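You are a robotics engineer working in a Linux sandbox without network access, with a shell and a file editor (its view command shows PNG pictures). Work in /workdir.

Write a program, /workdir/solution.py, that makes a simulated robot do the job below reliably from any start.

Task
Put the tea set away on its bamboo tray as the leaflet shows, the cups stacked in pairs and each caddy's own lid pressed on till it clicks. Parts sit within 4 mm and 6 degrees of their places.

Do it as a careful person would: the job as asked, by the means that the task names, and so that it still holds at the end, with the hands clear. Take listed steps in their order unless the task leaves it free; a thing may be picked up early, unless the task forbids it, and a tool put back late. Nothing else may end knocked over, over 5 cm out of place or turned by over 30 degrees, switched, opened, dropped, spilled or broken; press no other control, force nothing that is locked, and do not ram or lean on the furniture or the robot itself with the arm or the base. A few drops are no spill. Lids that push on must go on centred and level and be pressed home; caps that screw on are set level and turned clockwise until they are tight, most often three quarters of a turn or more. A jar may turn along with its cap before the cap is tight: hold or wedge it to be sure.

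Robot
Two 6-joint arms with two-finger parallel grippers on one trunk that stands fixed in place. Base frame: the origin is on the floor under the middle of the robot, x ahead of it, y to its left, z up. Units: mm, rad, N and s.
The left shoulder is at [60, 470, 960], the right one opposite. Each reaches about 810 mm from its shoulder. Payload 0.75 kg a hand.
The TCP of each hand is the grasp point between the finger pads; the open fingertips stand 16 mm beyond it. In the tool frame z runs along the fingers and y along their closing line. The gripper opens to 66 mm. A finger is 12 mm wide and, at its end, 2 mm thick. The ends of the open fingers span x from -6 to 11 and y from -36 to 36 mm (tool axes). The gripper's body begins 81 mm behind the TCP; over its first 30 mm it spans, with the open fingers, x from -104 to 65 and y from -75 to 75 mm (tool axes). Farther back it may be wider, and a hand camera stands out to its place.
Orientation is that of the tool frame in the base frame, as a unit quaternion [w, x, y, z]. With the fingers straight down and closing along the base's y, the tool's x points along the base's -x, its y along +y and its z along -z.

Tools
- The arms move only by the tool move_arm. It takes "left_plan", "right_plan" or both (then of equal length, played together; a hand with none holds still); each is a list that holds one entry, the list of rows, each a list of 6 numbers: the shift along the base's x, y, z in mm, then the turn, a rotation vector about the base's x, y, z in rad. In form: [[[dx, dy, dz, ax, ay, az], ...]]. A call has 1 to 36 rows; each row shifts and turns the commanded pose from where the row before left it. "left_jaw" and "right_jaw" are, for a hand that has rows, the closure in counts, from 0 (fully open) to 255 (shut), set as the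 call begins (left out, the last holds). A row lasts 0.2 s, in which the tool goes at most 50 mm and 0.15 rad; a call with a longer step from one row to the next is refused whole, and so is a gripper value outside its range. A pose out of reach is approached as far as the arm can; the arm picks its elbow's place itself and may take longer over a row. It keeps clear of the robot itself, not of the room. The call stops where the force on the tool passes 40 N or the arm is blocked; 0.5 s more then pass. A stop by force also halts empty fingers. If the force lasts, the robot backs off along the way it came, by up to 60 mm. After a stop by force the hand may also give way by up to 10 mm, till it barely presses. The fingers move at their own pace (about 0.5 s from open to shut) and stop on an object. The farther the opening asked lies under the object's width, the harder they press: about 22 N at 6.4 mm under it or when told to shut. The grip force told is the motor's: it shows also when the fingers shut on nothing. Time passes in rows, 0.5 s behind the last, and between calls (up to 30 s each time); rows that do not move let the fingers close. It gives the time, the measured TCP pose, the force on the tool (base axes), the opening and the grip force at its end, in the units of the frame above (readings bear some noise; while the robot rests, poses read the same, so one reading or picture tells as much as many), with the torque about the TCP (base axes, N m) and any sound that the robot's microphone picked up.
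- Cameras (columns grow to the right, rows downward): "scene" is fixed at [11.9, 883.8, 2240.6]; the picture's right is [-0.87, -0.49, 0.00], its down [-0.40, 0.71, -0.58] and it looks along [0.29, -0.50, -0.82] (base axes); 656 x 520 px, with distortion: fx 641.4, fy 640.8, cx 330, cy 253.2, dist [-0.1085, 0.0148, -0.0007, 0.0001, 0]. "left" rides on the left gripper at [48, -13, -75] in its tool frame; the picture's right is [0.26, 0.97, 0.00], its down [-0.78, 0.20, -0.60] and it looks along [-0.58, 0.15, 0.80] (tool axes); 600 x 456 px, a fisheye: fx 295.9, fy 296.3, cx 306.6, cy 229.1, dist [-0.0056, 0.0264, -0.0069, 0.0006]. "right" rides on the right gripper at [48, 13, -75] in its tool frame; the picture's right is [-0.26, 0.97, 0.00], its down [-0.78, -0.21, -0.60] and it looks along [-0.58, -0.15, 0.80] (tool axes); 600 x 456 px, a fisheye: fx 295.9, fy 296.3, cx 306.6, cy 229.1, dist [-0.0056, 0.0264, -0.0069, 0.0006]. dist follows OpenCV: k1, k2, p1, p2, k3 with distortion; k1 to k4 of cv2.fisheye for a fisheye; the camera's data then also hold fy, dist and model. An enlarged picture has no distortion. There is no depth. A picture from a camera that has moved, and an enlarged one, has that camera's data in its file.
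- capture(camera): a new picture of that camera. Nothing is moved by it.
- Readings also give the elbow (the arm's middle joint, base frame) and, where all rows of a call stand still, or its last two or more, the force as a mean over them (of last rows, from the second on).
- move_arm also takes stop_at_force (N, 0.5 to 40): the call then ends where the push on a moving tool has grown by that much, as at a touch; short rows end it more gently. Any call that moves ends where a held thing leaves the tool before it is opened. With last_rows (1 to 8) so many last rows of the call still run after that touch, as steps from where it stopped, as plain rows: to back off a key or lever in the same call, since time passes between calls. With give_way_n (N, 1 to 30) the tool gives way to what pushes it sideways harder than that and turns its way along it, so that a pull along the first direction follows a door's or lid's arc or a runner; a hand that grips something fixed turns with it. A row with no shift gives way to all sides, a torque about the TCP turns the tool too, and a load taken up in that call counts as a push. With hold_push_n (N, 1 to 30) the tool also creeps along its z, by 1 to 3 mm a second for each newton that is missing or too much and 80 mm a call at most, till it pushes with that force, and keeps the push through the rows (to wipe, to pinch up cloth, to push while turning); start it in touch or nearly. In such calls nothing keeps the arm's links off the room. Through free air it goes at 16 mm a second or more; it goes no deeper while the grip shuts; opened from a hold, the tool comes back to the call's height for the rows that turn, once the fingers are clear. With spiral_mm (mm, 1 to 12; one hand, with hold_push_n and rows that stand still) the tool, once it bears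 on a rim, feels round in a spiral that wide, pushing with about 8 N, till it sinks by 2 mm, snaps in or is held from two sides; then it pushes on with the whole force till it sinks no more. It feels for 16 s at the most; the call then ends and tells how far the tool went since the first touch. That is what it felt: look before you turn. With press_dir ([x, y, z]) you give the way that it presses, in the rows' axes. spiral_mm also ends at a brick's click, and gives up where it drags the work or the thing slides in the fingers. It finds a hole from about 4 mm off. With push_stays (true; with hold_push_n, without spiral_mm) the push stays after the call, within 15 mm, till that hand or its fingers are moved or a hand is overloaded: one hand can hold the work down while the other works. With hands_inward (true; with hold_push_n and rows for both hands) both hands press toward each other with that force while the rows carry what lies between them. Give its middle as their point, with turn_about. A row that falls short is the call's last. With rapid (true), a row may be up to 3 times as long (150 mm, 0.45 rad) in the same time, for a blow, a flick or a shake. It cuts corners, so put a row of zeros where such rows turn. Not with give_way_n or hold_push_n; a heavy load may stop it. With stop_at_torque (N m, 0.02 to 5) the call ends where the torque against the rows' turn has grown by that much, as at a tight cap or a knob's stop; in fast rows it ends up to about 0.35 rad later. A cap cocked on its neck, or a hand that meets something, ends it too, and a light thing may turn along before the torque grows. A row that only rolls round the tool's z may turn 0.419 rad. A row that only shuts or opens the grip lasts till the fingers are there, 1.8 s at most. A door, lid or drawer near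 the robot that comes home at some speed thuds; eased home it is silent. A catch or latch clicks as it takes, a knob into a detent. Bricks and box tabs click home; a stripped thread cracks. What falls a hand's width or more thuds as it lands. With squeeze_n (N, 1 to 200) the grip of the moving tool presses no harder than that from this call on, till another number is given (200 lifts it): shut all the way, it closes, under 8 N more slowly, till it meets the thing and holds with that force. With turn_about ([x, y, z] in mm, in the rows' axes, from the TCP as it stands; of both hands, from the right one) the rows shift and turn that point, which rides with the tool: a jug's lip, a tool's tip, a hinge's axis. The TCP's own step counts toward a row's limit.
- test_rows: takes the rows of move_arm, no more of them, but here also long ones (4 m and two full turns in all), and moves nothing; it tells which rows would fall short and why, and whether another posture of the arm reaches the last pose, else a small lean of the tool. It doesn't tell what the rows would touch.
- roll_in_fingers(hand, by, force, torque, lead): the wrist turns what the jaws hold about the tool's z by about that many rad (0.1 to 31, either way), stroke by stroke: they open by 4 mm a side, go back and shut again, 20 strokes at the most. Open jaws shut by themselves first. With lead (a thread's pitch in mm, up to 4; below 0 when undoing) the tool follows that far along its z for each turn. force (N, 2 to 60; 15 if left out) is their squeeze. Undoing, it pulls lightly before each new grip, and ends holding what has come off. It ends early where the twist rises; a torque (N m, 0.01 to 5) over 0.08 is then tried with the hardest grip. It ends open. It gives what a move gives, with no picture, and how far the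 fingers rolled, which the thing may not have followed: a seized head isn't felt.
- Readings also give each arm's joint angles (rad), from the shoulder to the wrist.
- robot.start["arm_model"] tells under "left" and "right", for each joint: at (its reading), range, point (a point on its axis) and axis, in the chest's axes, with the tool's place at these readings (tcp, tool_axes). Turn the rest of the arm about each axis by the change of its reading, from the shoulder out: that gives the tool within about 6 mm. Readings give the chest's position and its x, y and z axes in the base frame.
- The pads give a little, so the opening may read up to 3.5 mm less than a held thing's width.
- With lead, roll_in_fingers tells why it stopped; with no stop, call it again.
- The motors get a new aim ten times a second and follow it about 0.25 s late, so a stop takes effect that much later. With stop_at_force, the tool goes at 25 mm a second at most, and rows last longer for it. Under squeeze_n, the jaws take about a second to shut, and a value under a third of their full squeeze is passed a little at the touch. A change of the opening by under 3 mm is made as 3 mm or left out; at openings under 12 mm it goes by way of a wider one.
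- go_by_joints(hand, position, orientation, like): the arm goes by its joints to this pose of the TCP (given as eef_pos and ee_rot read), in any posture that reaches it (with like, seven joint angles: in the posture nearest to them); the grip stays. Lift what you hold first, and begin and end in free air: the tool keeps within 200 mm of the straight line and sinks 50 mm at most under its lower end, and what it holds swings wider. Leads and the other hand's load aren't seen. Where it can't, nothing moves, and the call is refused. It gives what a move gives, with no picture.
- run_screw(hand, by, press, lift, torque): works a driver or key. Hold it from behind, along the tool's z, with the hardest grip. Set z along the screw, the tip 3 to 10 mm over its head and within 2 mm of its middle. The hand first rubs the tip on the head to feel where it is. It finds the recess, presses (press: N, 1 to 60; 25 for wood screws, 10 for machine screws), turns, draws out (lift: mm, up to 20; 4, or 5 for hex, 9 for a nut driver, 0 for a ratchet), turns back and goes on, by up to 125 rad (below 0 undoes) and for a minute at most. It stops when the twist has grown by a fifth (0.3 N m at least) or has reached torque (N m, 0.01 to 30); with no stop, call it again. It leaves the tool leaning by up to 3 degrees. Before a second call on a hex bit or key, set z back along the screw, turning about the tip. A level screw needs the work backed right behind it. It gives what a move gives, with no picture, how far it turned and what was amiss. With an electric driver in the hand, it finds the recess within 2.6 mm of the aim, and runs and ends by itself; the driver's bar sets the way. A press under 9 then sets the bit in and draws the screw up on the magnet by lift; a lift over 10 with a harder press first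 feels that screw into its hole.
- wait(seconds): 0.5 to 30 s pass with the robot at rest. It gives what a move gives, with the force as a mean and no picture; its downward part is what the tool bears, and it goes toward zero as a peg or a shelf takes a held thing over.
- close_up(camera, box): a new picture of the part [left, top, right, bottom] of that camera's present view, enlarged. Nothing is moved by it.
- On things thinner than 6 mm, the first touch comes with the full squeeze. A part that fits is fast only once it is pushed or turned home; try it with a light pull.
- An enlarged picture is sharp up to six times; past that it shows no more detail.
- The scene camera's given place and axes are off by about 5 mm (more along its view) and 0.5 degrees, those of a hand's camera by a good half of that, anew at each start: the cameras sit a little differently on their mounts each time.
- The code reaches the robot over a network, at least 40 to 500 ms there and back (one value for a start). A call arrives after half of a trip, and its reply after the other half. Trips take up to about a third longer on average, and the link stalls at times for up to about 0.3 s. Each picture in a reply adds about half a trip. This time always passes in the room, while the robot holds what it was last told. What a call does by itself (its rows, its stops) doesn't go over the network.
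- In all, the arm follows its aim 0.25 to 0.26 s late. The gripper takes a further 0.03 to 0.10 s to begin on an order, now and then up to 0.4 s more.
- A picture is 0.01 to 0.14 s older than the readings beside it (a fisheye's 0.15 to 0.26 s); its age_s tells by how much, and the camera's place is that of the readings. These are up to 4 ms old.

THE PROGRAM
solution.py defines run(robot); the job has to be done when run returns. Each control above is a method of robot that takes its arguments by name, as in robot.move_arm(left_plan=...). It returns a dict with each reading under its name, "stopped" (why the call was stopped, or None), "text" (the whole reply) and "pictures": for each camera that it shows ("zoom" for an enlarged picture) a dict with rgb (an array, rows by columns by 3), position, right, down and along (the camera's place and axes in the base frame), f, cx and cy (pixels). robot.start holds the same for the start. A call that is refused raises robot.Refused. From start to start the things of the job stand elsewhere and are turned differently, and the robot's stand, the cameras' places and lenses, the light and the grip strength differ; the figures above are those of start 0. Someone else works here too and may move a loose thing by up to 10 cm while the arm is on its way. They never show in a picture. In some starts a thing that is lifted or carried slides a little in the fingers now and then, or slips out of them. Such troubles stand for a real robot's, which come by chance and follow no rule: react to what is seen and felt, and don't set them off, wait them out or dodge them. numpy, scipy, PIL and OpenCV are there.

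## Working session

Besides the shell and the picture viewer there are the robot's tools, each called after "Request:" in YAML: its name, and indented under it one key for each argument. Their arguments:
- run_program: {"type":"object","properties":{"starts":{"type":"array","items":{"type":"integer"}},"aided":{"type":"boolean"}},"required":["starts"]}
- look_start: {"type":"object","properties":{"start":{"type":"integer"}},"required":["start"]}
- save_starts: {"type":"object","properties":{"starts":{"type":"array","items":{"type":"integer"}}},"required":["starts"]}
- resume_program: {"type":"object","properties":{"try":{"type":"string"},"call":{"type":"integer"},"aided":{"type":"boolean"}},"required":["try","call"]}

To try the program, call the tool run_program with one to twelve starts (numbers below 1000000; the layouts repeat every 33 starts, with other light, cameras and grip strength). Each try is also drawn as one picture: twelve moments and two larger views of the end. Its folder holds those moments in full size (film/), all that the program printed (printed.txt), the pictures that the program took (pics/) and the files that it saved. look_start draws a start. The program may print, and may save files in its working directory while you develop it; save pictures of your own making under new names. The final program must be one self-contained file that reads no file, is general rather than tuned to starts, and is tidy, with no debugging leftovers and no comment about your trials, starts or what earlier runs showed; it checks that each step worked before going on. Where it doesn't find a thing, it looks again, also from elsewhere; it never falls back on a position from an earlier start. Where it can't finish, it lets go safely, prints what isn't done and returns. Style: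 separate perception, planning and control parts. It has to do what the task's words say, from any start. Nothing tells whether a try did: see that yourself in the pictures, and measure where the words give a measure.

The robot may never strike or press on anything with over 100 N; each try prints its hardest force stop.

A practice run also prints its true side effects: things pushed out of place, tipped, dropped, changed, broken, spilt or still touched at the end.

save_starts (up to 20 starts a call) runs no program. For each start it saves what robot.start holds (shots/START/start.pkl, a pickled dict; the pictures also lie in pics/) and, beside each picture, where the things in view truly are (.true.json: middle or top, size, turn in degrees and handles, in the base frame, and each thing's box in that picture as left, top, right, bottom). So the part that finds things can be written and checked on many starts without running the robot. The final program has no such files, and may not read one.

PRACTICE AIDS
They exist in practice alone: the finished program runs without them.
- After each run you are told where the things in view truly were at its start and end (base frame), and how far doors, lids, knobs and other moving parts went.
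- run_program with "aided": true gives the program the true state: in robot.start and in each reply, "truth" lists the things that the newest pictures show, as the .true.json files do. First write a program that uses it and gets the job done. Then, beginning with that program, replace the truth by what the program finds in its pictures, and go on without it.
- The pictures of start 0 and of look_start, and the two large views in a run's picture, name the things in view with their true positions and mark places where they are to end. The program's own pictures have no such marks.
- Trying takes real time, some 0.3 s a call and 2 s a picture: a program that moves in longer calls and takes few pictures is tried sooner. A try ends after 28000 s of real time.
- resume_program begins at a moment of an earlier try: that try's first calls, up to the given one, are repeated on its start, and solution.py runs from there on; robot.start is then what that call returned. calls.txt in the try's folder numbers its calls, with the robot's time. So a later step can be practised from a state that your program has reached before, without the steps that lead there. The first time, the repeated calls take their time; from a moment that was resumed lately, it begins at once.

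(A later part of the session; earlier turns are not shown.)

Request:
run_program:
  starts: [7001,7004,7007,7010,7013,7016,7019,7022,7025,7028,7031,7033]

```text
start 7001: the program ran to its end; ended at 736 s after 430 calls; force stops 0; side effects: none; picture: runs/032_start7001/film.png
truly, at the start (base frame, mm): bamboo tea tray middle [491.0, 43.0, 753.0], turned 179.0 degrees; small clay pot middle [529.0, 389.0, 765.0], turned -18.0 degrees; steel infuser middle [412.0, 395.0, 759.0], turned -177.0 degrees; clay pot lid middle [321.0, 262.0, 753.0], turned 146.0 degrees; small pitcher middle [536.0, 191.0, 771.0], turned -61.0 degrees; tasting cup middle [472.0, 286.0, 756.0], turned -128.0 degrees; tasting cup middle [318.0, 168.0, 756.0], turned -86.0 degrees; tasting cup middle [279.0, 35.0, 756.0], turned -180.0 degrees; tasting cup middle [286.0, -120.0, 756.0], turned -32.0 degrees; green caddy middle [444.0, -92.0, 771.0], turned 104.0 degrees; red caddy middle [599.0, -214.0, 771.0], turned 136.0 degrees; green caddy lid middle [346.0, -250.0, 748.0], turned -74.0 degrees; red caddy lid middle [494.0, -168.0, 748.0], turned -87.0 degrees; battery candle middle [388.0, 465.0, 775.0], turned -90.0 degrees
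truly, at the end (base frame, mm): bamboo tea tray middle [490.0, 43.0, 753.0], turned 179.0 degrees; small clay pot middle [546.0, 3.0, 775.0], turned 180.0 degrees; steel infuser middle [544.0, 3.0, 789.0], turned 97.0 degrees; clay pot lid middle [543.0, 3.0, 816.0], turned -169.0 degrees; small pitcher middle [425.0, 7.0, 781.0], turned 179.0 degrees; tasting cup middle [582.0, 84.0, 766.0], turned 178.0 degrees; tasting cup middle [519.0, 86.0, 766.0], turned -81.0 degrees; tasting cup middle [582.0, 83.0, 790.0], turned -92.0 degrees; tasting cup middle [520.0, 85.0, 790.0], turned 33.0 degrees; green caddy middle [459.0, 89.0, 781.0], turned 144.0 degrees; red caddy middle [399.0, 90.0, 781.0], turned 145.0 degrees; green caddy lid middle [459.0, 89.0, 808.0], turned -114.0 degrees; red caddy lid middle [399.0, 90.0, 808.0], turned -28.0 degrees; battery candle middle [388.0, 465.0, 775.0], turned -90.0 degrees; candle cup middle [373.0, 535.0, 757.0], turned -90.0 degrees
The tea set is put away.

start 7004: the program ran to its end; ended at 991 s after 535 calls; force stops 0; side effects: none; picture: runs/032_start7004/film.png
truly, at the start (base frame, mm): bamboo tea tray middle [493.0, -5.0, 753.0], turned -90.0 degrees; small clay pot middle [602.0, 172.0, 765.0], turned 173.0 degrees; steel infuser middle [312.0, 227.0, 759.0], turned -8.0 degrees; clay pot lid middle [530.0, 339.0, 753.0], turned 174.0 degrees; small pitcher middle [356.0, 144.0, 771.0], turned 127.0 degrees; tasting cup middle [482.0, 186.0, 756.0], turned -10.0 degrees; tasting cup middle [353.0, -45.0, 756.0], turned 98.0 degrees; tasting cup middle [331.0, -126.0, 756.0], turned 49.0 degrees; tasting cup middle [320.0, -233.0, 756.0], turned 90.0 degrees; green caddy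 middle [615.0, 73.0, 771.0], turned -174.0 degrees; red caddy middle [628.0, -267.0, 771.0], turned -148.0 degrees; green caddy lid middle [616.0, -124.0, 748.0], turned -7.0 degrees; red caddy lid middle [416.0, -211.0, 748.0], turned 100.0 degrees; battery candle middle [388.0, 415.0, 775.0], turned -90.0 degrees; candle cup middle [373.0, 485.0, 757.0], turned -90.0 degrees; gourd finial middle [308.0, 525.0, 759.0], turned -90.0 degrees
truly, at the end (base frame, mm): bamboo tea tray middle [493.0, -5.0, 753.0], turned -90.0 degrees; small clay pot middle [532.0, 50.0, 775.0], turned -89.0 degrees; steel infuser middle [532.0, 49.0, 789.0], turned 47.0 degrees; clay pot lid middle [532.0, 48.0, 816.0], turned 115.0 degrees; small pitcher middle [532.0, -69.0, 781.0], turned -89.0 degrees; tasting cup middle [449.0, 86.0, 766.0], turned -17.0 degrees; tasting cup middle [449.0, 23.0, 766.0], turned 110.0 degrees; tasting cup middle [449.0, 86.0, 790.0], turned 67.0 degrees; tasting cup middle [449.0, 23.0, 790.0], turned 55.0 degrees; green caddy middle [449.0, -37.0, 781.0], turned 115.0 degrees; red caddy middle [449.0, -98.0, 781.0], turned -105.0 degrees; green caddy lid middle [449.0, -37.0, 808.0], turned 12.0 degrees; red caddy lid middle [449.0, -98.0, 808.0], turned 107.0 degrees; battery candle middle [388.0, 415.0, 775.0], turned -90.0 degrees; gourd finial middle [308.0, 525.0, 759.0], turned -90.0 degrees; candle cup middle [373.0, 485.0, 757.0], turned -90.0 degrees
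Taking stock again: the pitcher is not where it was
The tea set is put away.

start 7007: the program ran to its end; ended at 762 s after 453 calls; force stops 0; side effects: none; picture: runs/032_start7007/film.png
truly, at the start (base frame, mm): bamboo tea tray middle [493.0, -3.0, 753.0], turned -80.0 degrees; small clay pot middle [315.0, 241.0, 765.0], turned 50.0 degrees; steel infuser middle [325.0, 374.0, 759.0], turned -4.0 degrees; clay pot lid middle [602.0, 228.0, 753.0], turned 101.0 degrees; small pitcher middle [560.0, 334.0, 771.0], turned 165.0 degrees; tasting cup middle [293.0, 142.0, 756.0], turned -94.0 degrees; tasting cup middle [305.0, 61.0, 756.0], turned 60.0 degrees; tasting cup middle [281.0, -121.0, 756.0], turned 91.0 degrees; tasting cup middle [439.0, -213.0, 756.0], turned -111.0 degrees; green caddy middle [612.0, -208.0, 771.0], turned -75.0 degrees; red caddy middle [588.0, -298.0, 771.0], turned -108.0 degrees; green caddy lid middle [539.0, -198.0, 748.0], turned -35.0 degrees; red caddy lid middle [339.0, -34.0, 748.0], turned -3.0 degrees; battery candle middle [388.0, 415.0, 775.0], turned -90.0 degrees; candle cup middle [373.0, 485.0, 757.0], turned -90.0 degrees; lantern roof middle [528.0, 490.0, 772.0], turned -80.0 degrees
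truly, at the end (base frame, mm): bamboo tea tray middle [492.0, -2.0, 753.0], turned -80.0 degrees; small clay pot middle [518.0, 59.0, 775.0], turned -80.0 degrees; steel infuser middle [519.0, 58.0, 789.0], turned -72.0 degrees; clay pot lid middle [519.0, 59.0, 816.0], turned 80.0 degrees; small pitcher middle [539.0, -61.0, 781.0], turned -80.0 degrees; tasting cup middle [432.0, 81.0, 766.0], turned -91.0 degrees; tasting cup middle [443.0, 18.0, 766.0], turned 62.0 degrees; tasting cup middle [431.0, 81.0, 790.0], turned 149.0 degrees; tasting cup middle [443.0, 18.0, 790.0], turned -78.0 degrees; green caddy middle [453.0, -43.0, 781.0], turned -42.0 degrees; red caddy middle [464.0, -100.0, 781.0], turned -56.0 degrees; green caddy lid middle [453.0, -43.0, 808.0], turned -20.0 degrees; red caddy lid middle [464.0, -100.0, 808.0], turned -17.0 degrees; battery candle middle [388.0, 415.0, 775.0], turned -90.0 degrees; gourd finial middle [308.0, 525.0, 759.0], turned -90.0 degrees; candle cup middle [373.0, 485.0, 757.0], turned -90.0 degrees
The tea set is put away.

start 7010: the program ran to its end; ended at 1037 s after 507 calls; force stops 0; side effects: none; picture: runs/032_start7010/film.png
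truly, at the start (base frame, mm): bamboo tea tray middle [493.0, -55.0, 753.0], turned -90.0 degrees; small clay pot middle [515.0, 221.0, 765.0], turned -83.0 degrees; steel infuser middle [429.0, 161.0, 759.0], turned 11.0 degrees; clay pot lid middle [698.0, 214.0, 753.0], turned 12.0 degrees; small pitcher middle [313.0, 244.0, 771.0], turned -137.0 degrees; tasting cup middle [352.0, 128.0, 756.0], turned -13.0 degrees; tasting cup middle [358.0, -350.0, 756.0], turned 59.0 degrees; tasting cup middle [365.0, 7.0, 756.0], turned 87.0 degrees; tasting cup middle [560.0, -271.0, 756.0], turned -67.0 degrees; green caddy middle [705.0, -334.0, 771.0], turned -155.0 degrees; red caddy middle [547.0, -357.0, 771.0], turned 86.0 degrees; green caddy lid middle [473.0, -293.0, 748.0], turned 99.0 degrees; red caddy lid middle [293.0, -187.0, 748.0], turned 5.0 degrees; battery candle middle [388.0, 365.0, 775.0], turned -90.0 degrees; leaflet middle [763.0, -53.0, 873.0], turned -85.0 degrees; candle cup middle [373.0, 435.0, 757.0], turned -90.0 degrees
truly, at the end (base frame, mm): bamboo tea tray middle [493.0, -55.0, 753.0], turned -90.0 degrees; small clay pot middle [530.0, 1.0, 775.0], turned -90.0 degrees; steel infuser middle [531.0, -1.0, 789.0], turned 50.0 degrees; clay pot lid middle [531.0, -1.0, 816.0], turned -7.0 degrees; small pitcher middle [531.0, -120.0, 781.0], turned -90.0 degrees; tasting cup middle [449.0, 36.0, 766.0], turned -13.0 degrees; tasting cup middle [451.0, -26.0, 790.0], turned 54.0 degrees; tasting cup middle [449.0, 36.0, 790.0], turned 76.0 degrees; tasting cup middle [450.0, -26.0, 766.0], turned -66.0 degrees; green caddy middle [448.0, -88.0, 781.0], turned -99.0 degrees; red caddy middle [449.0, -148.0, 781.0], turned 141.0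 degrees; green caddy lid middle [448.0, -88.0, 808.0], turned 118.0 degrees; red caddy lid middle [449.0, -148.0, 808.0], turned 6.0 degrees; gourd finial middle [308.0, 475.0, 759.0], turned -90.0 degrees; battery candle middle [388.0, 365.0, 775.0], turned -90.0 degrees; candle cup middle [373.0, 435.0, 757.0], turned -90.0 degrees
Taking stock again: the pitcher is not where it was
The tea set is put away.

start 7013: the program ran to its end; ended at 886 s after 490 calls; force stops 0; side effects: none; picture: runs/032_start7013/film.png
truly, at the start (base frame, mm): bamboo tea tray middle [493.0, -5.0, 753.0], turned -90.0 degrees; small clay pot middle [532.0, 215.0, 765.0], turned 158.0 degrees; steel infuser middle [436.0, 342.0, 759.0], turned -54.0 degrees; clay pot lid middle [351.0, 333.0, 753.0], turned -146.0 degrees; small pitcher middle [582.0, 314.0, 771.0], turned -27.0 degrees; tasting cup middle [348.0, 181.0, 756.0], turned -114.0 degrees; tasting cup middle [327.0, -44.0, 756.0], turned -106.0 degrees; tasting cup middle [342.0, 78.0, 756.0], turned 43.0 degrees; tasting cup middle [337.0, -127.0, 756.0], turned 160.0 degrees; green caddy middle [632.0, -75.0, 771.0], turned 100.0 degrees; red caddy middle [458.0, -190.0, 771.0], turned -81.0 degrees; green caddy lid middle [349.0, -267.0, 748.0], turned -50.0 degrees; red caddy lid middle [560.0, -261.0, 748.0], turned 117.0 degrees; battery candle middle [388.0, 415.0, 775.0], turned -90.0 degrees; candle cup middle [373.0, 485.0, 757.0], turned -90.0 degrees
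truly, at the end (base frame, mm): bamboo tea tray middle [493.0, -4.0, 753.0], turned -90.0 degrees; small clay pot middle [532.0, 51.0, 775.0], turned -90.0 degrees; steel infuser middle [533.0, 50.0, 789.0], turned -118.0 degrees; clay pot lid middle [533.0, 50.0, 816.0], turned 136.0 degrees; small pitcher middle [530.0, -69.0, 781.0], turned -91.0 degrees; tasting cup middle [448.0, 87.0, 766.0], turned -114.0 degrees; tasting cup middle [449.0, 87.0, 790.0], turned -87.0 degrees; tasting cup middle [450.0, 24.0, 766.0], turned 50.0 degrees; tasting cup middle [450.0, 24.0, 790.0], turned 125.0 degrees; green caddy middle [449.0, -39.0, 781.0], turned 150.0 degrees; red caddy middle [450.0, -98.0, 781.0], turned -50.0 degrees; green caddy lid middle [449.0, -39.0, 808.0], turned -60.0 degrees; red caddy lid middle [450.0, -98.0, 808.0], turned 143.0 degrees; battery candle middle [388.0, 415.0, 775.0], turned -90.0 degrees; gourd finial middle [308.0, 525.0, 759.0], turned -90.0 degrees; candle cup middle [373.0, 485.0, 757.0], turned -90.0 degrees
Taking stock again: the pitcher has shifted too far to reach its seat
The tea set is put away.

start 7016: the program ran to its end; ended at 830 s after 468 calls; force stops 0; side effects: none; picture: runs/032_start7016/film.png
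truly, at the start (base frame, mm): bamboo tea tray middle [465.0, -37.0, 753.0], turned -91.0 degrees; small clay pot middle [585.0, 184.0, 765.0], turned 60.0 degrees; steel infuser middle [278.0, 26.0, 759.0], turned 71.0 degrees; clay pot lid middle [540.0, 283.0, 753.0], turned 4.0 degrees; small pitcher middle [360.0, 249.0, 771.0], turned -107.0 degrees; tasting cup middle [282.0, 133.0, 756.0], turned -70.0 degrees; tasting cup middle [463.0, 184.0, 756.0], turned -22.0 degrees; tasting cup middle [319.0, -178.0, 756.0], turned 16.0 degrees; tasting cup middle [415.0, -360.0, 756.0], turned 152.0 degrees; green caddy middle [588.0, -317.0, 771.0], turned -56.0 degrees; red caddy middle [599.0, -173.0, 771.0], turned -10.0 degrees; green caddy lid middle [320.0, -102.0, 748.0], turned 60.0 degrees; red caddy lid middle [383.0, -259.0, 748.0], turned -119.0 degrees; battery candle middle [388.0, 365.0, 775.0], turned -90.0 degrees; candle cup middle [373.0, 435.0, 757.0], turned -90.0 degrees; leaflet middle [771.0, -61.0, 873.0], turned -84.0 degrees
truly, at the end (base frame, mm): bamboo tea tray middle [464.0, -36.0, 753.0], turned -91.0 degrees; small clay pot middle [502.0, 19.0, 775.0], turned -90.0 degrees; steel infuser middle [503.0, 17.0, 789.0], turned 160.0 degrees; clay pot lid middle [502.0, 16.0, 816.0], turned 8.0 degrees; small pitcher middle [502.0, -101.0, 781.0], turned -90.0 degrees; tasting cup middle [420.0, 54.0, 790.0], turned -83.0 degrees; tasting cup middle [421.0, 55.0, 766.0], turned -35.0 degrees; tasting cup middle [421.0, -7.0, 766.0], turned 28.0 degrees; tasting cup middle [420.0, -6.0, 790.0], turned -174.0 degrees; green caddy middle [420.0, -68.0, 781.0], turned 2.0 degrees; red caddy middle [418.0, -129.0, 781.0], turned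 14.0 degrees; green caddy lid middle [420.0, -68.0, 808.0], turned 64.0 degrees; red caddy lid middle [418.0, -129.0, 808.0], turned -108.0 degrees; gourd finial middle [308.0, 475.0, 759.0], turned -90.0 degrees; battery candle middle [388.0, 365.0, 775.0], turned -90.0 degrees; candle cup middle [373.0, 435.0, 757.0], turned -90.0 degrees
Taking stock again: the inner top cup is not where it was
The tea set is put away.

start 7019: the program ran to its end; ended at 922 s after 526 calls; force stops 0; side effects: none; picture: runs/032_start7019/film.png
truly, at the start (base frame, mm): bamboo tea tray middle [522.0, 135.0, 753.0], turned -103.0 degrees; small clay pot middle [646.0, 398.0, 765.0], turned -83.0 degrees; steel infuser middle [545.0, 372.0, 759.0], turned -142.0 degrees; clay pot lid middle [446.0, 344.0, 753.0], turned -81.0 degrees; small pitcher middle [343.0, 288.0, 771.0], turned -102.0 degrees; tasting cup middle [358.0, 171.0, 756.0], turned -153.0 degrees; tasting cup middle [352.0, 394.0, 756.0], turned -90.0 degrees; tasting cup middle [355.0, 42.0, 756.0], turned 130.0 degrees; tasting cup middle [360.0, -199.0, 756.0], turned -172.0 degrees; green caddy middle [315.0, -110.0, 771.0], turned -159.0 degrees; red caddy middle [576.0, -59.0, 771.0], turned 116.0 degrees; green caddy lid middle [553.0, -205.0, 748.0], turned -38.0 degrees; red caddy lid middle [457.0, -80.0, 748.0], turned -171.0 degrees; battery candle middle [388.0, 515.0, 775.0], turned -90.0 degrees; candle cup middle [373.0, 585.0, 757.0], turned -90.0 degrees; gourd finial middle [308.0, 625.0, 759.0], turned -90.0 degrees
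truly, at the end (base frame, mm): bamboo tea tray middle [521.0, 135.0, 753.0], turned -103.0 degrees; small clay pot middle [572.0, 182.0, 775.0], turned -103.0 degrees; steel infuser middle [572.0, 180.0, 789.0], turned -161.0 degrees; clay pot lid middle [572.0, 180.0, 816.0], turned -93.0 degrees; small pitcher middle [543.0, 62.0, 781.0], turned -102.0 degrees; tasting cup middle [498.0, 233.0, 766.0], turned -142.0 degrees; tasting cup middle [485.0, 172.0, 766.0], turned -114.0 degrees; tasting cup middle [499.0, 232.0, 790.0], turned 153.0 degrees; tasting cup middle [485.0, 172.0, 790.0], turned -148.0 degrees; green caddy middle [471.0, 113.0, 781.0], turned -176.0 degrees; red caddy middle [458.0, 55.0, 781.0], turned 136.0 degrees; green caddy lid middle [471.0, 113.0, 808.0], turned 8.0 degrees; red caddy lid middle [458.0, 55.0, 808.0], turned 167.0 degrees; battery candle middle [388.0, 515.0, 775.0], turned -90.0 degrees; gourd finial middle [308.0, 625.0, 759.0], turned -90.0 degrees; candle cup middle [373.0, 585.0, 757.0], turned -90.0 degrees
Taking stock again: the pitcher is not where it was
The tea set is put away.

start 7022: the program ran to its end; ended at 939 s after 516 calls; force stops 0; side effects: none; picture: runs/032_start7022/film.png
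truly, at the start (base frame, mm): bamboo tea tray middle [541.0, -6.0, 753.0], turned -87.0 degrees; small clay pot middle [784.0, 302.0, 765.0], turned -169.0 degrees; steel infuser middle [536.0, 273.0, 759.0], turned -64.0 degrees; clay pot lid middle [624.0, 197.0, 753.0], turned -27.0 degrees; small pitcher middle [376.0, 360.0, 771.0], turned -30.0 degrees; tasting cup middle [383.0, 222.0, 756.0], turned 154.0 degrees; tasting cup middle [370.0, 139.0, 756.0], turned 97.0 degrees; tasting cup middle [368.0, 56.0, 756.0], turned 41.0 degrees; tasting cup middle [373.0, -196.0, 756.0], turned -45.0 degrees; green caddy middle [465.0, -262.0, 771.0], turned 26.0 degrees; red caddy middle [618.0, -259.0, 771.0], turned 13.0 degrees; green caddy lid middle [376.0, -114.0, 748.0], turned 77.0 degrees; red caddy lid middle [545.0, -214.0, 748.0], turned 144.0 degrees; battery candle middle [438.0, 465.0, 775.0], turned -90.0 degrees
truly, at the end (base frame, mm): bamboo tea tray middle [540.0, -8.0, 753.0], turned -87.0 degrees; small clay pot middle [576.0, 49.0, 775.0], turned -87.0 degrees; steel infuser middle [575.0, 48.0, 789.0], turned -116.0 degrees; clay pot lid middle [574.0, 47.0, 816.0], turned -42.0 degrees; small pitcher middle [581.0, -72.0, 781.0], turned -85.0 degrees; tasting cup middle [495.0, 16.0, 790.0], turned 92.0 degrees; tasting cup middle [492.0, 79.0, 766.0], turned 107.0 degrees; tasting cup middle [495.0, 16.0, 766.0], turned 50.0 degrees; tasting cup middle [493.0, 78.0, 790.0], turned 29.0 degrees; green caddy middle [498.0, -43.0, 781.0], turned 59.0 degrees; red caddy middle [501.0, -104.0, 781.0], turned 75.0 degrees; green caddy lid middle [498.0, -43.0, 808.0], turned 73.0 degrees; red caddy lid middle [501.0, -104.0, 808.0],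 turned 153.0 degrees; battery candle middle [438.0, 465.0, 775.0], turned -90.0 degrees; gourd finial middle [358.0, 575.0, 759.0], turned -90.0 degrees
The tea set is put away.

start 7025: the program ran to its end; ended at 775 s after 454 calls; force stops 0; side effects: none; picture: runs/032_start7025/film.png
truly, at the start (base frame, mm): bamboo tea tray middle [491.0, -35.0, 753.0], turned -90.0 degrees; small clay pot middle [491.0, 208.0, 765.0], turned -155.0 degrees; steel infuser middle [616.0, 262.0, 759.0], turned -154.0 degrees; clay pot lid middle [291.0, 253.0, 753.0], turned 4.0 degrees; small pitcher middle [312.0, 352.0, 771.0], turned -74.0 degrees; tasting cup middle [341.0, 117.0, 756.0], turned 109.0 degrees; tasting cup middle [425.0, 316.0, 756.0], turned -39.0 degrees; tasting cup middle [621.0, -127.0, 756.0], turned -171.0 degrees; tasting cup middle [316.0, -176.0, 756.0], turned -2.0 degrees; green caddy middle [556.0, -228.0, 771.0], turned 123.0 degrees; red caddy middle [394.0, -296.0, 771.0], turned 64.0 degrees; green caddy lid middle [326.0, 32.0, 748.0], turned -162.0 degrees; red caddy lid middle [481.0, -296.0, 748.0], turned -177.0 degrees; battery candle middle [388.0, 415.0, 775.0], turned -90.0 degrees; candle cup middle [373.0, 485.0, 757.0], turned -90.0 degrees; lantern roof middle [528.0, 490.0, 772.0], turned -80.0 degrees
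truly, at the end (base frame, mm): bamboo tea tray middle [491.0, -35.0, 753.0], turned -90.0 degrees; small clay pot middle [528.0, 21.0, 775.0], turned -90.0 degrees; steel infuser middle [529.0, 20.0, 789.0], turned -177.0 degrees; clay pot lid middle [530.0, 20.0, 816.0], turned 76.0 degrees; small pitcher middle [529.0, -99.0, 781.0], turned -90.0 degrees; tasting cup middle [447.0, 55.0, 766.0], turned 115.0 degrees; tasting cup middle [447.0, 55.0, 790.0], turned -68.0 degrees; tasting cup middle [448.0, -6.0, 790.0], turned -140.0 degrees; tasting cup middle [447.0, -7.0, 766.0], turned -2.0 degrees; green caddy middle [446.0, -67.0, 781.0], turned 156.0 degrees; red caddy middle [447.0, -127.0, 781.0], turned 103.0 degrees; green caddy lid middle [446.0, -67.0, 808.0], turned -173.0 degrees; red caddy lid middle [447.0, -127.0, 808.0], turned -153.0 degrees; battery candle middle [388.0, 415.0, 775.0], turned -90.0 degrees; gourd finial middle [308.0, 525.0, 759.0], turned -90.0 degrees; candle cup middle [373.0, 485.0, 757.0], turned -90.0 degrees
The tea set is put away.

start 7028: the program ran to its end; ended at 1042 s after 541 calls; force stops 0; side effects: none; picture: runs/032_start7028/film.png
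truly, at the start (base frame, mm): bamboo tea tray middle [562.0, 11.0, 753.0], turned 179.0 degrees; small clay pot middle [632.0, 360.0, 765.0], turned -175.0 degrees; steel infuser middle [416.0, 350.0, 759.0], turned 57.0 degrees; clay pot lid middle [356.0, 195.0, 753.0], turned 60.0 degrees; small pitcher middle [548.0, 172.0, 771.0], turned 129.0 degrees; tasting cup middle [385.0, 93.0, 756.0], turned -103.0 degrees; tasting cup middle [317.0, 123.0, 756.0], turned 92.0 degrees; tasting cup middle [466.0, -160.0, 756.0], turned 69.0 degrees; tasting cup middle [364.0, -166.0, 756.0], turned -148.0 degrees; green caddy middle [542.0, -185.0, 771.0], turned 3.0 degrees; red caddy middle [681.0, -125.0, 771.0], turned 13.0 degrees; green caddy lid middle [420.0, -279.0, 748.0], turned -137.0 degrees; red caddy lid middle [691.0, -213.0, 748.0], turned -44.0 degrees; battery candle middle [438.0, 465.0, 775.0], turned -90.0 degrees
truly, at the end (base frame, mm): bamboo tea tray middle [562.0, 11.0, 753.0], turned 179.0 degrees; small clay pot middle [618.0, -29.0, 775.0], turned -176.0 degrees; steel infuser middle [618.0, -29.0, 789.0], turned -27.0 degrees; clay pot lid middle [618.0, -28.0, 816.0], turned 120.0 degrees; small pitcher middle [496.0, -26.0, 781.0], turned 180.0 degrees; tasting cup middle [592.0, 54.0, 766.0], turned -136.0 degrees; tasting cup middle [655.0, 54.0, 766.0], turned 157.0 degrees; tasting cup middle [592.0, 54.0, 790.0], turned 128.0 degrees; tasting cup middle [656.0, 54.0, 790.0], turned -118.0 degrees; green caddy middle [530.0, 57.0, 781.0], turned -16.0 degrees; red caddy middle [471.0, 57.0, 781.0], turned 12.0 degrees; green caddy lid middle [530.0, 57.0, 808.0], turned -167.0 degrees; red caddy lid middle [471.0, 57.0,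 808.0], turned -15.0 degrees; battery candle middle [438.0, 465.0, 775.0], turned -90.0 degrees; gourd finial middle [358.0, 575.0, 759.0], turned -90.0 degrees; candle cup middle [423.0, 535.0, 757.0], turned -90.0 degrees
Taking stock again: the pot is not where it was
The tea set is put away.

start 7031: the program ran to its end; ended at 1171 s after 608 calls; force stops 0; side effects: none; picture: runs/032_start7031/film.png
truly, at the start (base frame, mm): bamboo tea tray middle [500.0, 46.0, 753.0], turned 1.0 degrees; small clay pot middle [547.0, 292.0, 765.0], turned 130.0 degrees; steel infuser middle [440.0, 354.0, 759.0], turned -52.0 degrees; clay pot lid middle [401.0, 215.0, 753.0], turned 79.0 degrees; small pitcher middle [315.0, 258.0, 771.0], turned 68.0 degrees; tasting cup middle [303.0, 114.0, 756.0], turned 130.0 degrees; tasting cup middle [354.0, -145.0, 756.0], turned -79.0 degrees; tasting cup middle [492.0, -201.0, 756.0], turned 142.0 degrees; tasting cup middle [517.0, -278.0, 756.0], turned -74.0 degrees; green caddy middle [278.0, -191.0, 771.0], turned 94.0 degrees; red caddy middle [602.0, -267.0, 771.0], turned -3.0 degrees; green caddy lid middle [327.0, -278.0, 748.0], turned 107.0 degrees; red caddy lid middle [296.0, -12.0, 748.0], turned 164.0 degrees; battery candle middle [388.0, 415.0, 775.0], turned -90.0 degrees; candle cup middle [373.0, 485.0, 757.0], turned -90.0 degrees
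truly, at the end (base frame, mm): bamboo tea tray middle [500.0, 46.0, 753.0], turned 1.0 degrees; small clay pot middle [444.0, 82.0, 775.0], turned 2.0 degrees; steel infuser middle [445.0, 84.0, 789.0], turned -89.0 degrees; clay pot lid middle [445.0, 84.0, 816.0], turned 68.0 degrees; small pitcher middle [564.0, 86.0, 781.0], turned 1.0 degrees; tasting cup middle [411.0, -1.0, 766.0], turned 114.0 degrees; tasting cup middle [411.0, -1.0, 790.0], turned -78.0 degrees; tasting cup middle [473.0, 0.0, 790.0], turned 154.0 degrees; tasting cup middle [474.0, 0.0, 766.0], turned -48.0 degrees; green caddy middle [533.0, 3.0, 781.0], turned 3.0 degrees; red caddy middle [594.0, 5.0, 781.0], turned -19.0 degrees; green caddy lid middle [533.0, 3.0, 808.0], turned 67.0 degrees; red caddy lid middle [594.0, 5.0, 808.0], turned -136.0 degrees; battery candle middle [388.0, 415.0, 775.0], turned -90.0 degrees; candle cup middle [373.0, 485.0, 757.0], turned -90.0 degrees; drip pan middle [388.0, 570.0, 746.0], turned -90.0 degrees
Taking stock again: stopped in row 4 (right hand): the held thing left the tool; the commanded pose is now the measured one
Taking stock again: the inner top cup is not where it was
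Taking stock again: stopped in row 4 (right hand): the held thing left the tool; the commanded pose is now the measured one
The tea set is put away.

start 7033: the program ran to its end; ended at 504 s after 229 calls; force stops 0; side effects: none; picture: runs/032_start7033/film.png
truly, at the start (base frame, mm): bamboo tea tray middle [531.0, 19.0, 753.0], turned 81.0 degrees; small clay pot middle [657.0, 278.0, 765.0], turned -122.0 degrees; steel infuser middle [475.0, 203.0, 759.0], turned -14.0 degrees; clay pot lid middle [512.0, 284.0, 753.0], turned 117.0 degrees; small pitcher middle [376.0, 243.0, 771.0], turned -7.0 degrees; tasting cup middle [346.0, 93.0, 756.0], turned -178.0 degrees; tasting cup middle [343.0, 11.0, 756.0], turned 2.0 degrees; tasting cup middle [377.0, -71.0, 756.0], turned 101.0 degrees; tasting cup middle [351.0, -271.0, 756.0], turned 16.0 degrees; green caddy middle [308.0, -113.0, 771.0], turned 0.0 degrees; red caddy middle [576.0, -177.0, 771.0], turned 92.0 degrees; green caddy lid middle [562.0, -291.0, 748.0], turned -165.0 degrees; red caddy lid middle [427.0, -254.0, 748.0], turned 137.0 degrees; battery candle middle [388.0, 415.0, 775.0], turned -90.0 degrees
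truly, at the end (base frame, mm): bamboo tea tray middle [531.0, 19.0, 753.0], turned 81.0 degrees; small clay pot middle [486.0, -31.0, 775.0], turned 81.0 degrees; steel infuser middle [485.0, -31.0, 789.0], turned 15.0 degrees; clay pot lid middle [512.0, 284.0, 753.0], turned 117.0 degrees; small pitcher middle [503.0, 90.0, 781.0], turned 80.0 degrees; tasting cup middle [346.0, 93.0, 756.0], turned -178.0 degrees; tasting cup middle [343.0, 11.0, 756.0], turned 2.0 degrees; tasting cup middle [377.0, -71.0, 756.0], turned 101.0 degrees; tasting cup middle [351.0, -271.0, 756.0], turned 16.0 degrees; green caddy middle [308.0, -113.0, 771.0], turned 0.0 degrees; red caddy middle [576.0, -177.0, 771.0], turned 92.0 degrees; green caddy lid middle [562.0, -291.0, 748.0], turned -165.0 degrees; red caddy lid middle [427.0, -254.0, 748.0], turned 137.0 degrees; battery candle middle [388.0, 415.0, 775.0], turned -90.0 degrees; candle cup middle [373.0, 485.0, 757.0], turned -90.0 degrees; drip pan middle [388.0, 570.0, 746.0], turned -90.0 degrees
Taking stock again: the pot lid is not where it was
Giving up: GivenUp('no hand can bring the green caddy to its place')
Not done: pot lid, outer cup, inner cup, outer top cup, inner top cup, green caddy, red caddy, green lid, red lid
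```

```bash
cd /workdir; ls runs/032_start7033 runs/032_start7033/pics | head -30; ls runs/032_start7033/pics | wc -l; cat runs/032_start7033/printed.txt; sed -n '125,232p' runs/032_start7033/calls.txt | cut -c1-110
```

```text
runs/032_start7033:
calls.txt
film
film.png
pics
printed.txt
solution.py

runs/032_start7033/pics:
000_left.json
000_left.png
000_right.json
000_right.png
000_scene.json
000_scene.png
004_right.json
004_right.png
006_right.json
006_right.png
009_right.json
009_right.png
011_right.json
011_right.png
014_right.json
014_right.png
016_right.json
016_right.png
019_right.json
019_right.png
022_right.json
180
Taking stock again: the pot lid is not where it was
Giving up: GivenUp('no hand can bring the green caddy to its place')
Not done: pot lid, outer cup, inner cup, outer top cup, inner top cup, green caddy, red caddy, green lid, red lid
125 269.8 s move_arm
126 271.2 s move_arm
127 271.2 s capture
128 273.5 s move_arm
129 275.6 s move_arm
130 275.7 s capture
131 278.8 s move_arm
132 278.8 s capture
133 280.9 s move_arm
134 281.9 s move_arm
135 281.9 s capture
136 283.3 s move_arm
137 284.1 s move_arm
138 284.9 s move_arm
139 285.6 s move_arm
140 287.2 s move_arm
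141 288.5 s move_arm
142 288.6 s capture
143 293.9 s move_arm
144 293.9 s capture
145 296.5 s move_arm
146 296.6 s capture
147 298.4 s move_arm
148 299.2 s move_arm
149 299.9 s move_arm
150 301.5 s move_arm
151 303.9 s move_arm
152 305.2 s move_arm
153 306.6 s move_arm
154 307.9 s move_arm
155 309.3 s move_arm
156 309.4 s capture
157 311.4 s move_arm
158 313.0 s move_arm
159 313.1 s capture
160 317.9 s move_arm
161 317.9 s capture
162 319.4 s move_arm
163 321.4 s move_arm
164 325.0 s move_arm
165 325.0 s capture
166 326.4 s move_arm
167 326.5 s capture
168 329.9 s move_arm
169 329.9 s capture
170 332.3 s move_arm
171 332.3 s capture
172 336.9 s move_arm
173 337.0 s capture
174 342.8 s move_arm
175 342.8 s capture
176 350.0 s move_arm
177 350.1 s capture
178 354.1 s move_arm
179 354.1 s capture
180 357.5 s move_arm
181 357.6 s capture
182 361.6 s move_arm
183 365.8 s move_arm
184 365.9 s capture
185 367.9 s move_arm
186 367.9 s capture
187 369.9 s move_arm
188 370.0 s capture
189 373.6 s move_arm
190 373.6 s capture
191 376.2 s move_arm
192 376.3 s capture
193 379.5 s move_arm
194 379.5 s capture
195 386.3 s move_arm
196 386.4 s capture
197 389.0 s move_arm
198 389.1 s capture
199 392.1 s move_arm
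200 392.1 s capture
201 405.9 s move_arm
202 405.9 s capture
203 407.5 s move_arm
204 407.6 s capture
205 411.0 s move_arm
206 411.0 s capture
207 416.0 s move_arm
208 420.4 s move_arm
209 420.5 s capture
210 424.7 s move_arm
211 424.7 s capture
212 431.7 s move_arm
213 431.8 s capture
214 445.3 s move_arm
215 445.4 s capture
216 448.8 s move_arm
217 448.8 s capture
218 452.9 s move_arm
219 452.9 s capture
220 457.3 s move_arm
221 462.2 s move_arm
222 462.2 s capture
223 464.1 s move_arm
224 464.1 s capture
225 467.9 s move_arm
226 468.0 s capture
227 497.4 s move_arm
228 499.5 s move_arm
229 504.3 s move_arm
```

View /workdir/runs/032_start7033/film.png

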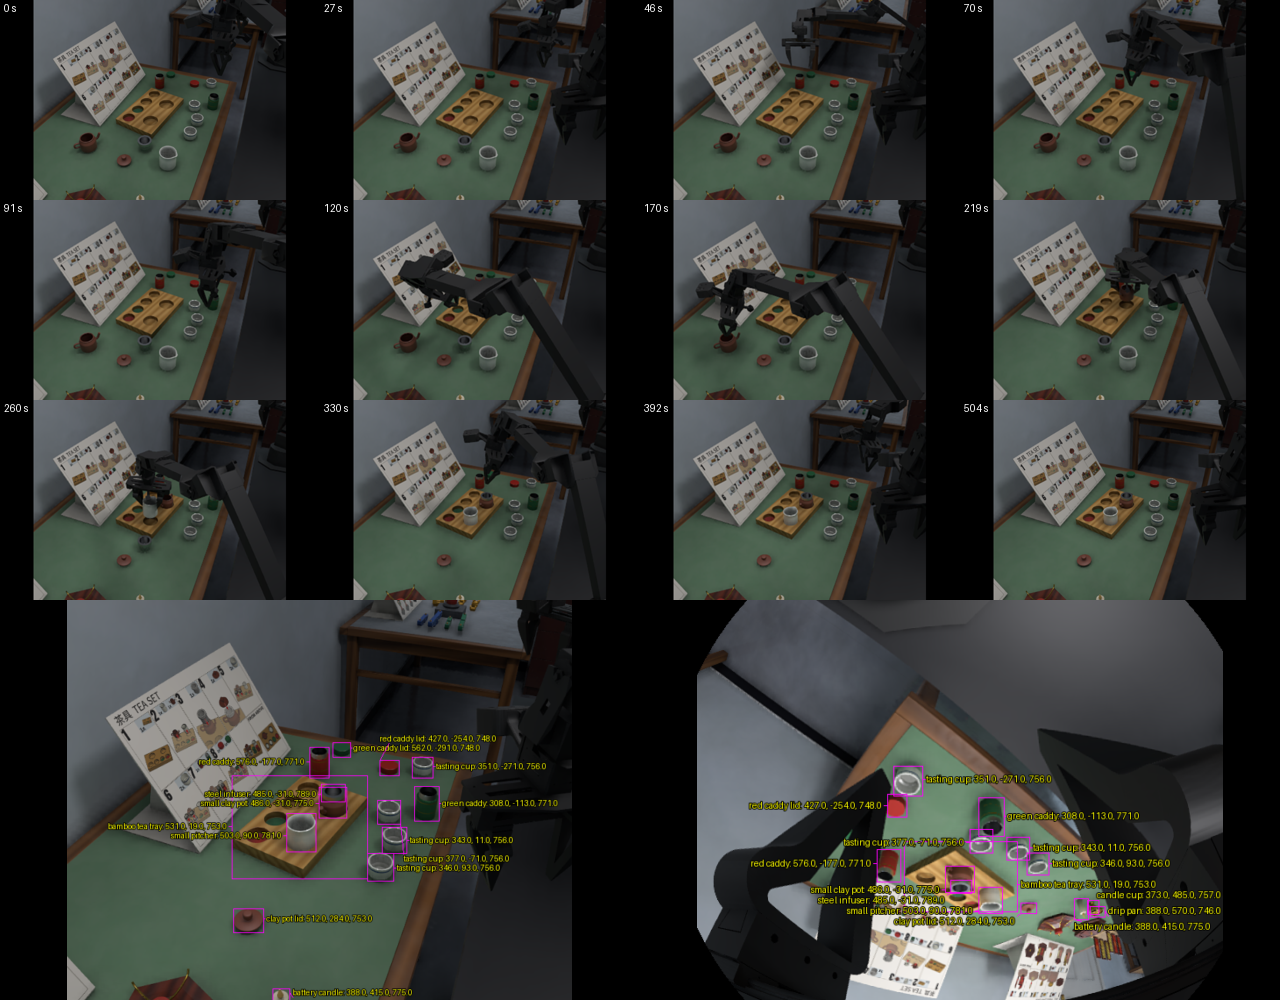

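```bash
cd /workdir && cat dev/lib.py | head -90; cat runs/032_start7033/pics/004_right.json; ls runs/032_start7033/pics/*.png | xargs -n1 basename | tr '\n' ' '
```

```text
import glob,pickle,json,sys,time
for _f in sorted(glob.glob('/workdir/src/*.py')):
    exec(compile(open(_f).read(),_f,'exec'),globals())
def note(*a): pass
np.set_printoptions(precision=2,suppress=True,linewidth=170)
SH={'bamboo tea tray':TRAY,'small clay pot':POT,'steel infuser':INFUSER,'clay pot lid':POT_LID,'small pitcher':PITCHER,'tasting cup':CUP,'green caddy':CADDY['green'],'red caddy':CADDY['red'],'green caddy lid':CADDY_LID['green'],'red caddy lid':CADDY_LID['red']}
def truth(s):
    out={}
    for c in ['scene','left','right']:
        for t in json.load(open(f'/workdir/shots/{s%33}/pics/000_{c}.true.json'))['things']:
            out[(t['name'],tuple(t['centre']))]=t
    return list(out.values())
def tbodies(T):
    out=[]
    for t in T:
        if t['name'] in SH:
            p=upright(*t['centre'][:2],t['foot_top_z'][0],t['yaw']*DEG)
            out.append(Body(SH[t['name']],p,t['name']))
    return out
def overlay(pic,bodies,others=(),scale=2,crop=None,gamma=0.75,spacing=4.0,dots=True):
    im=np.clip(((pic.rgb*pic.gains)[:,:,::-1]/255.)**gamma*280,0,255).astype('uint8')
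    im=cv2.resize(im,None,fx=scale,fy=scale,interpolation=cv2.INTER_CUBIC)
    e=visible_edges(pic,bodies,others,spacing) if bodies else []
    if len(e):
        px,n=e.in_picture(pic)
        m,c=nearest_edges(pic,e,px,n,2)
        for p,mm,cc in zip(px,m,c) if dots else ():
            q=np.round((p+0.5)*scale-0.5).astype(int); k=2 if scale>1 else 1
            im[max(q[1],0):q[1]+k,max(q[0],0):q[0]+k]=(0,255,255) if abs(mm)<1.1 and cc>0.5 else (255,0,255)
    if crop:
        a=px if len(e) else np.array([[0,0],[600,456]]); c=(a.min(0)+a.max(0))/2*scale; w=max((a.max(0)-a.min(0)).max()*scale*1.2,50)
        M=np.array([[crop/w,0,crop/2-c[0]*crop/w],[0,crop/w,crop/2-c[1]*crop/w]])
        im=cv2.warpAffine(im,M,(crop,crop),flags=cv2.INTER_LINEAR)
    return im
def told_mount(r,h,p=None):
    p=p or r['pictures'][h]
    return inverse(tool_pose(r,h))@make_pose(p['position'],Rotation.from_matrix(np.c_[p['right'],p['down'],p['along']]).as_matrix())
def sheet(ims,n,path='/workdir/view/a.png'):
    ims=list(ims)
    while len(ims)%n: ims.append(ims[0]*0)
    cv2.imwrite(path,np.vstack([np.hstack(ims[i:i+n]) for i in range(0,len(ims),n)]))
def loadpic(f):
    d=json.load(open(f[:-4]+'.json')); d['rgb']=cv2.imread(f)[:,:,::-1].copy(); return d
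def put(im,t,y=14): cv2.putText(im,t,(3,y),0,0.45,(0,0,0),3);cv2.putText(im,t,(3,y),0,0.45,(255,255,255),1); return im
def tool_pose(r,h):
    q=r[h+'_ee_rot']; return make_pose(r[h+'_eef_pos'],Rotation.from_quat([*q[1:],q[0]]).as_matrix())
def TB(T):
    B=tbodies(T)
    for b in B:
        if b.shape is PITCHER: b.pose=b.pose@upright(0,0,0,np.pi)
        if b.shape is POT: b.pose=b.pose@make_pose((-1.0,0,0))
    return B
def load_survey(f):
    S=pickle.load(open(f,'rb')); M={}
    for h,(m,v) in S['models'].items(): M[h]=ArmModel(h,m); M[h].set(v)
    P=[Picture(d,M[h],q,o) for h,q,o,d in S['pics']]
    B=TB(S['truth']); G=S['tray']@inverse([b for b in B if b.shape is TRAY][0].pose)
    S['gauge']=G
    return S,M,P,[b.at(G@b.pose) for b in B]
class Log:
    def __init__(s,d):
        d=glob.glob('/workdir/runs/'+d+'/log.pkl')[0]; s.__dict__.update(pickle.load(open(d,'rb'))); s.dir=d[:-8]
    def get(s,v):
        if isinstance(v,tuple) and v and v[0]=='pic':
            d=dict(s.raw[v[1]]); d['rgb']=cv2.imdecode(d['rgb'],1); m=ArmModel(v[2],s.mounts[v[2]]); m.set(v[5]); p=Picture(d,m,v[3],v[4]); p.truth=d['truth']; p.number=v[1]; return p
        if isinstance(v,tuple) and v and v[0]=='body': return Body(PARTS.get(v[3],TRAY),v[2],v[1])
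        if isinstance(v,list): return [s.get(x) for x in v]
        return v
    def __getitem__(s,i): return s.get(s.log[i][2])
    def tags(s,*t): return [i for i,e in enumerate(s.log) if e[0] in t]
    def show(s,idx,n=4,crop=320,**k):
        ims=[]
        for i in idx:
            v=s[i]; ims.append(put(overlay(v[0],v[1],v[2],crop=crop,**k),'%d %s %.2f'%(i,s.log[i][0],v[3]['support'])))
        sheet(ims,n)
COL=[(200,0,0),(0,140,0),(0,0,220),(0,0,0),(180,0,180),(0,160,200)]
def plot(x,ys,title='',lim=None,w=1400,h=200,lines=True):
    im=np.full((h,w,3),255,'uint8'); ys=np.array(ys,float).reshape(len(x),-1); lo,hi=lim or (np.nanmin(ys),np.nanmax(ys))
    X=((np.array(x)-np.min(x))/(np.ptp(x)+1e-9)*(w-50)+45).astype(int); f=lambda y:np.clip((hi-y)/(hi-lo)*(h-20)+10,0,h-1).astype(int)
    for t in np.linspace(lo,hi,5): cv2.line(im,(45,int(f(t))),(w,int(f(t))),(220,220,220)); cv2.putText(im,'%.3g'%t,(0,int(f(t))+4),0,0.4,(0,0,0))
    for t in np.linspace(np.min(x),np.max(x),8): cv2.putText(im,'%.3g'%t,(int((t-np.min(x))/(np.ptp(x)+1e-9)*(w-70)+35),h-1),0,0.35,(90,90,90))
    for k in range(ys.shape[1]):
        P=np.c_[X,f(np.nan_to_num(ys[:,k]))]
        if lines: cv2.polylines(im,[P.astype('int32')],False,COL[k%6])
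        for p in P: cv2.circle(im,tuple(map(int,p)),2,COL[k%6],-1)
    cv2.putText(im,title,(60,14),0,0.5,(0,0,0)); return im
{"position": [359.0, -57.9, 1033.5], "right": [0.2506, 0.9671, 0.0445], "down": [0.6657, -0.2055, 0.7174], "along": [0.703, -0.1502, -0.6952], "f": 295.9, "cx": 306.6, "cy": 229.1, "fy": 296.3, "dist": [-0.0056, 0.0264, -0.0069, 0.0006], "model": "fisheye", "age_s": 0.231}000_left.png 000_right.png 000_scene.png 004_right.png 006_right.png 009_right.png 011_right.png 014_right.png 016_right.png 019_right.png 022_right.png 025_right.png 028_right.png 031_right.png 033_right.png 036_right.png 039_right.png 043_left.png 045_left.png 048_left.png 050_left.png 053_left.png 055_left.png 058_left.png 061_left.png 064_left.png 066_left.png 069_left.png 072_left.png 075_left.png 078_left.png 081_left.png 083_left.png 089_left.png 091_left.png 093_left.png 099_left.png 101_left.png 106_left.png 112_left.png 115_left.png 118_left.png 128_left.png 131_left.png 133_left.png 136_left.png 138_left.png 143_left.png 146_left.png 148_left.png 155_left.png 159_left.png 161_left.png 164_left.png 171_left.png 174_left.png 176_left.png 186_left.png 190_left.png 192_left.png 196_left.png 198_left.png 201_left.png 203_left.png 205_left.png 207_left.png 210_left.png 212_left.png 214_left.png 217_right.png 219_right.png 222_right.png 224_right.png 226_right.png 228_right.png 230_right.png 232_right.png 235_right.png 237_right.png 239_right.png 241_right.png 245_left.png 247_left.png 249_left.png 252_left.png 254_left.png 256_left.png 259_right.png 261_right.png 263_right.png 
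```

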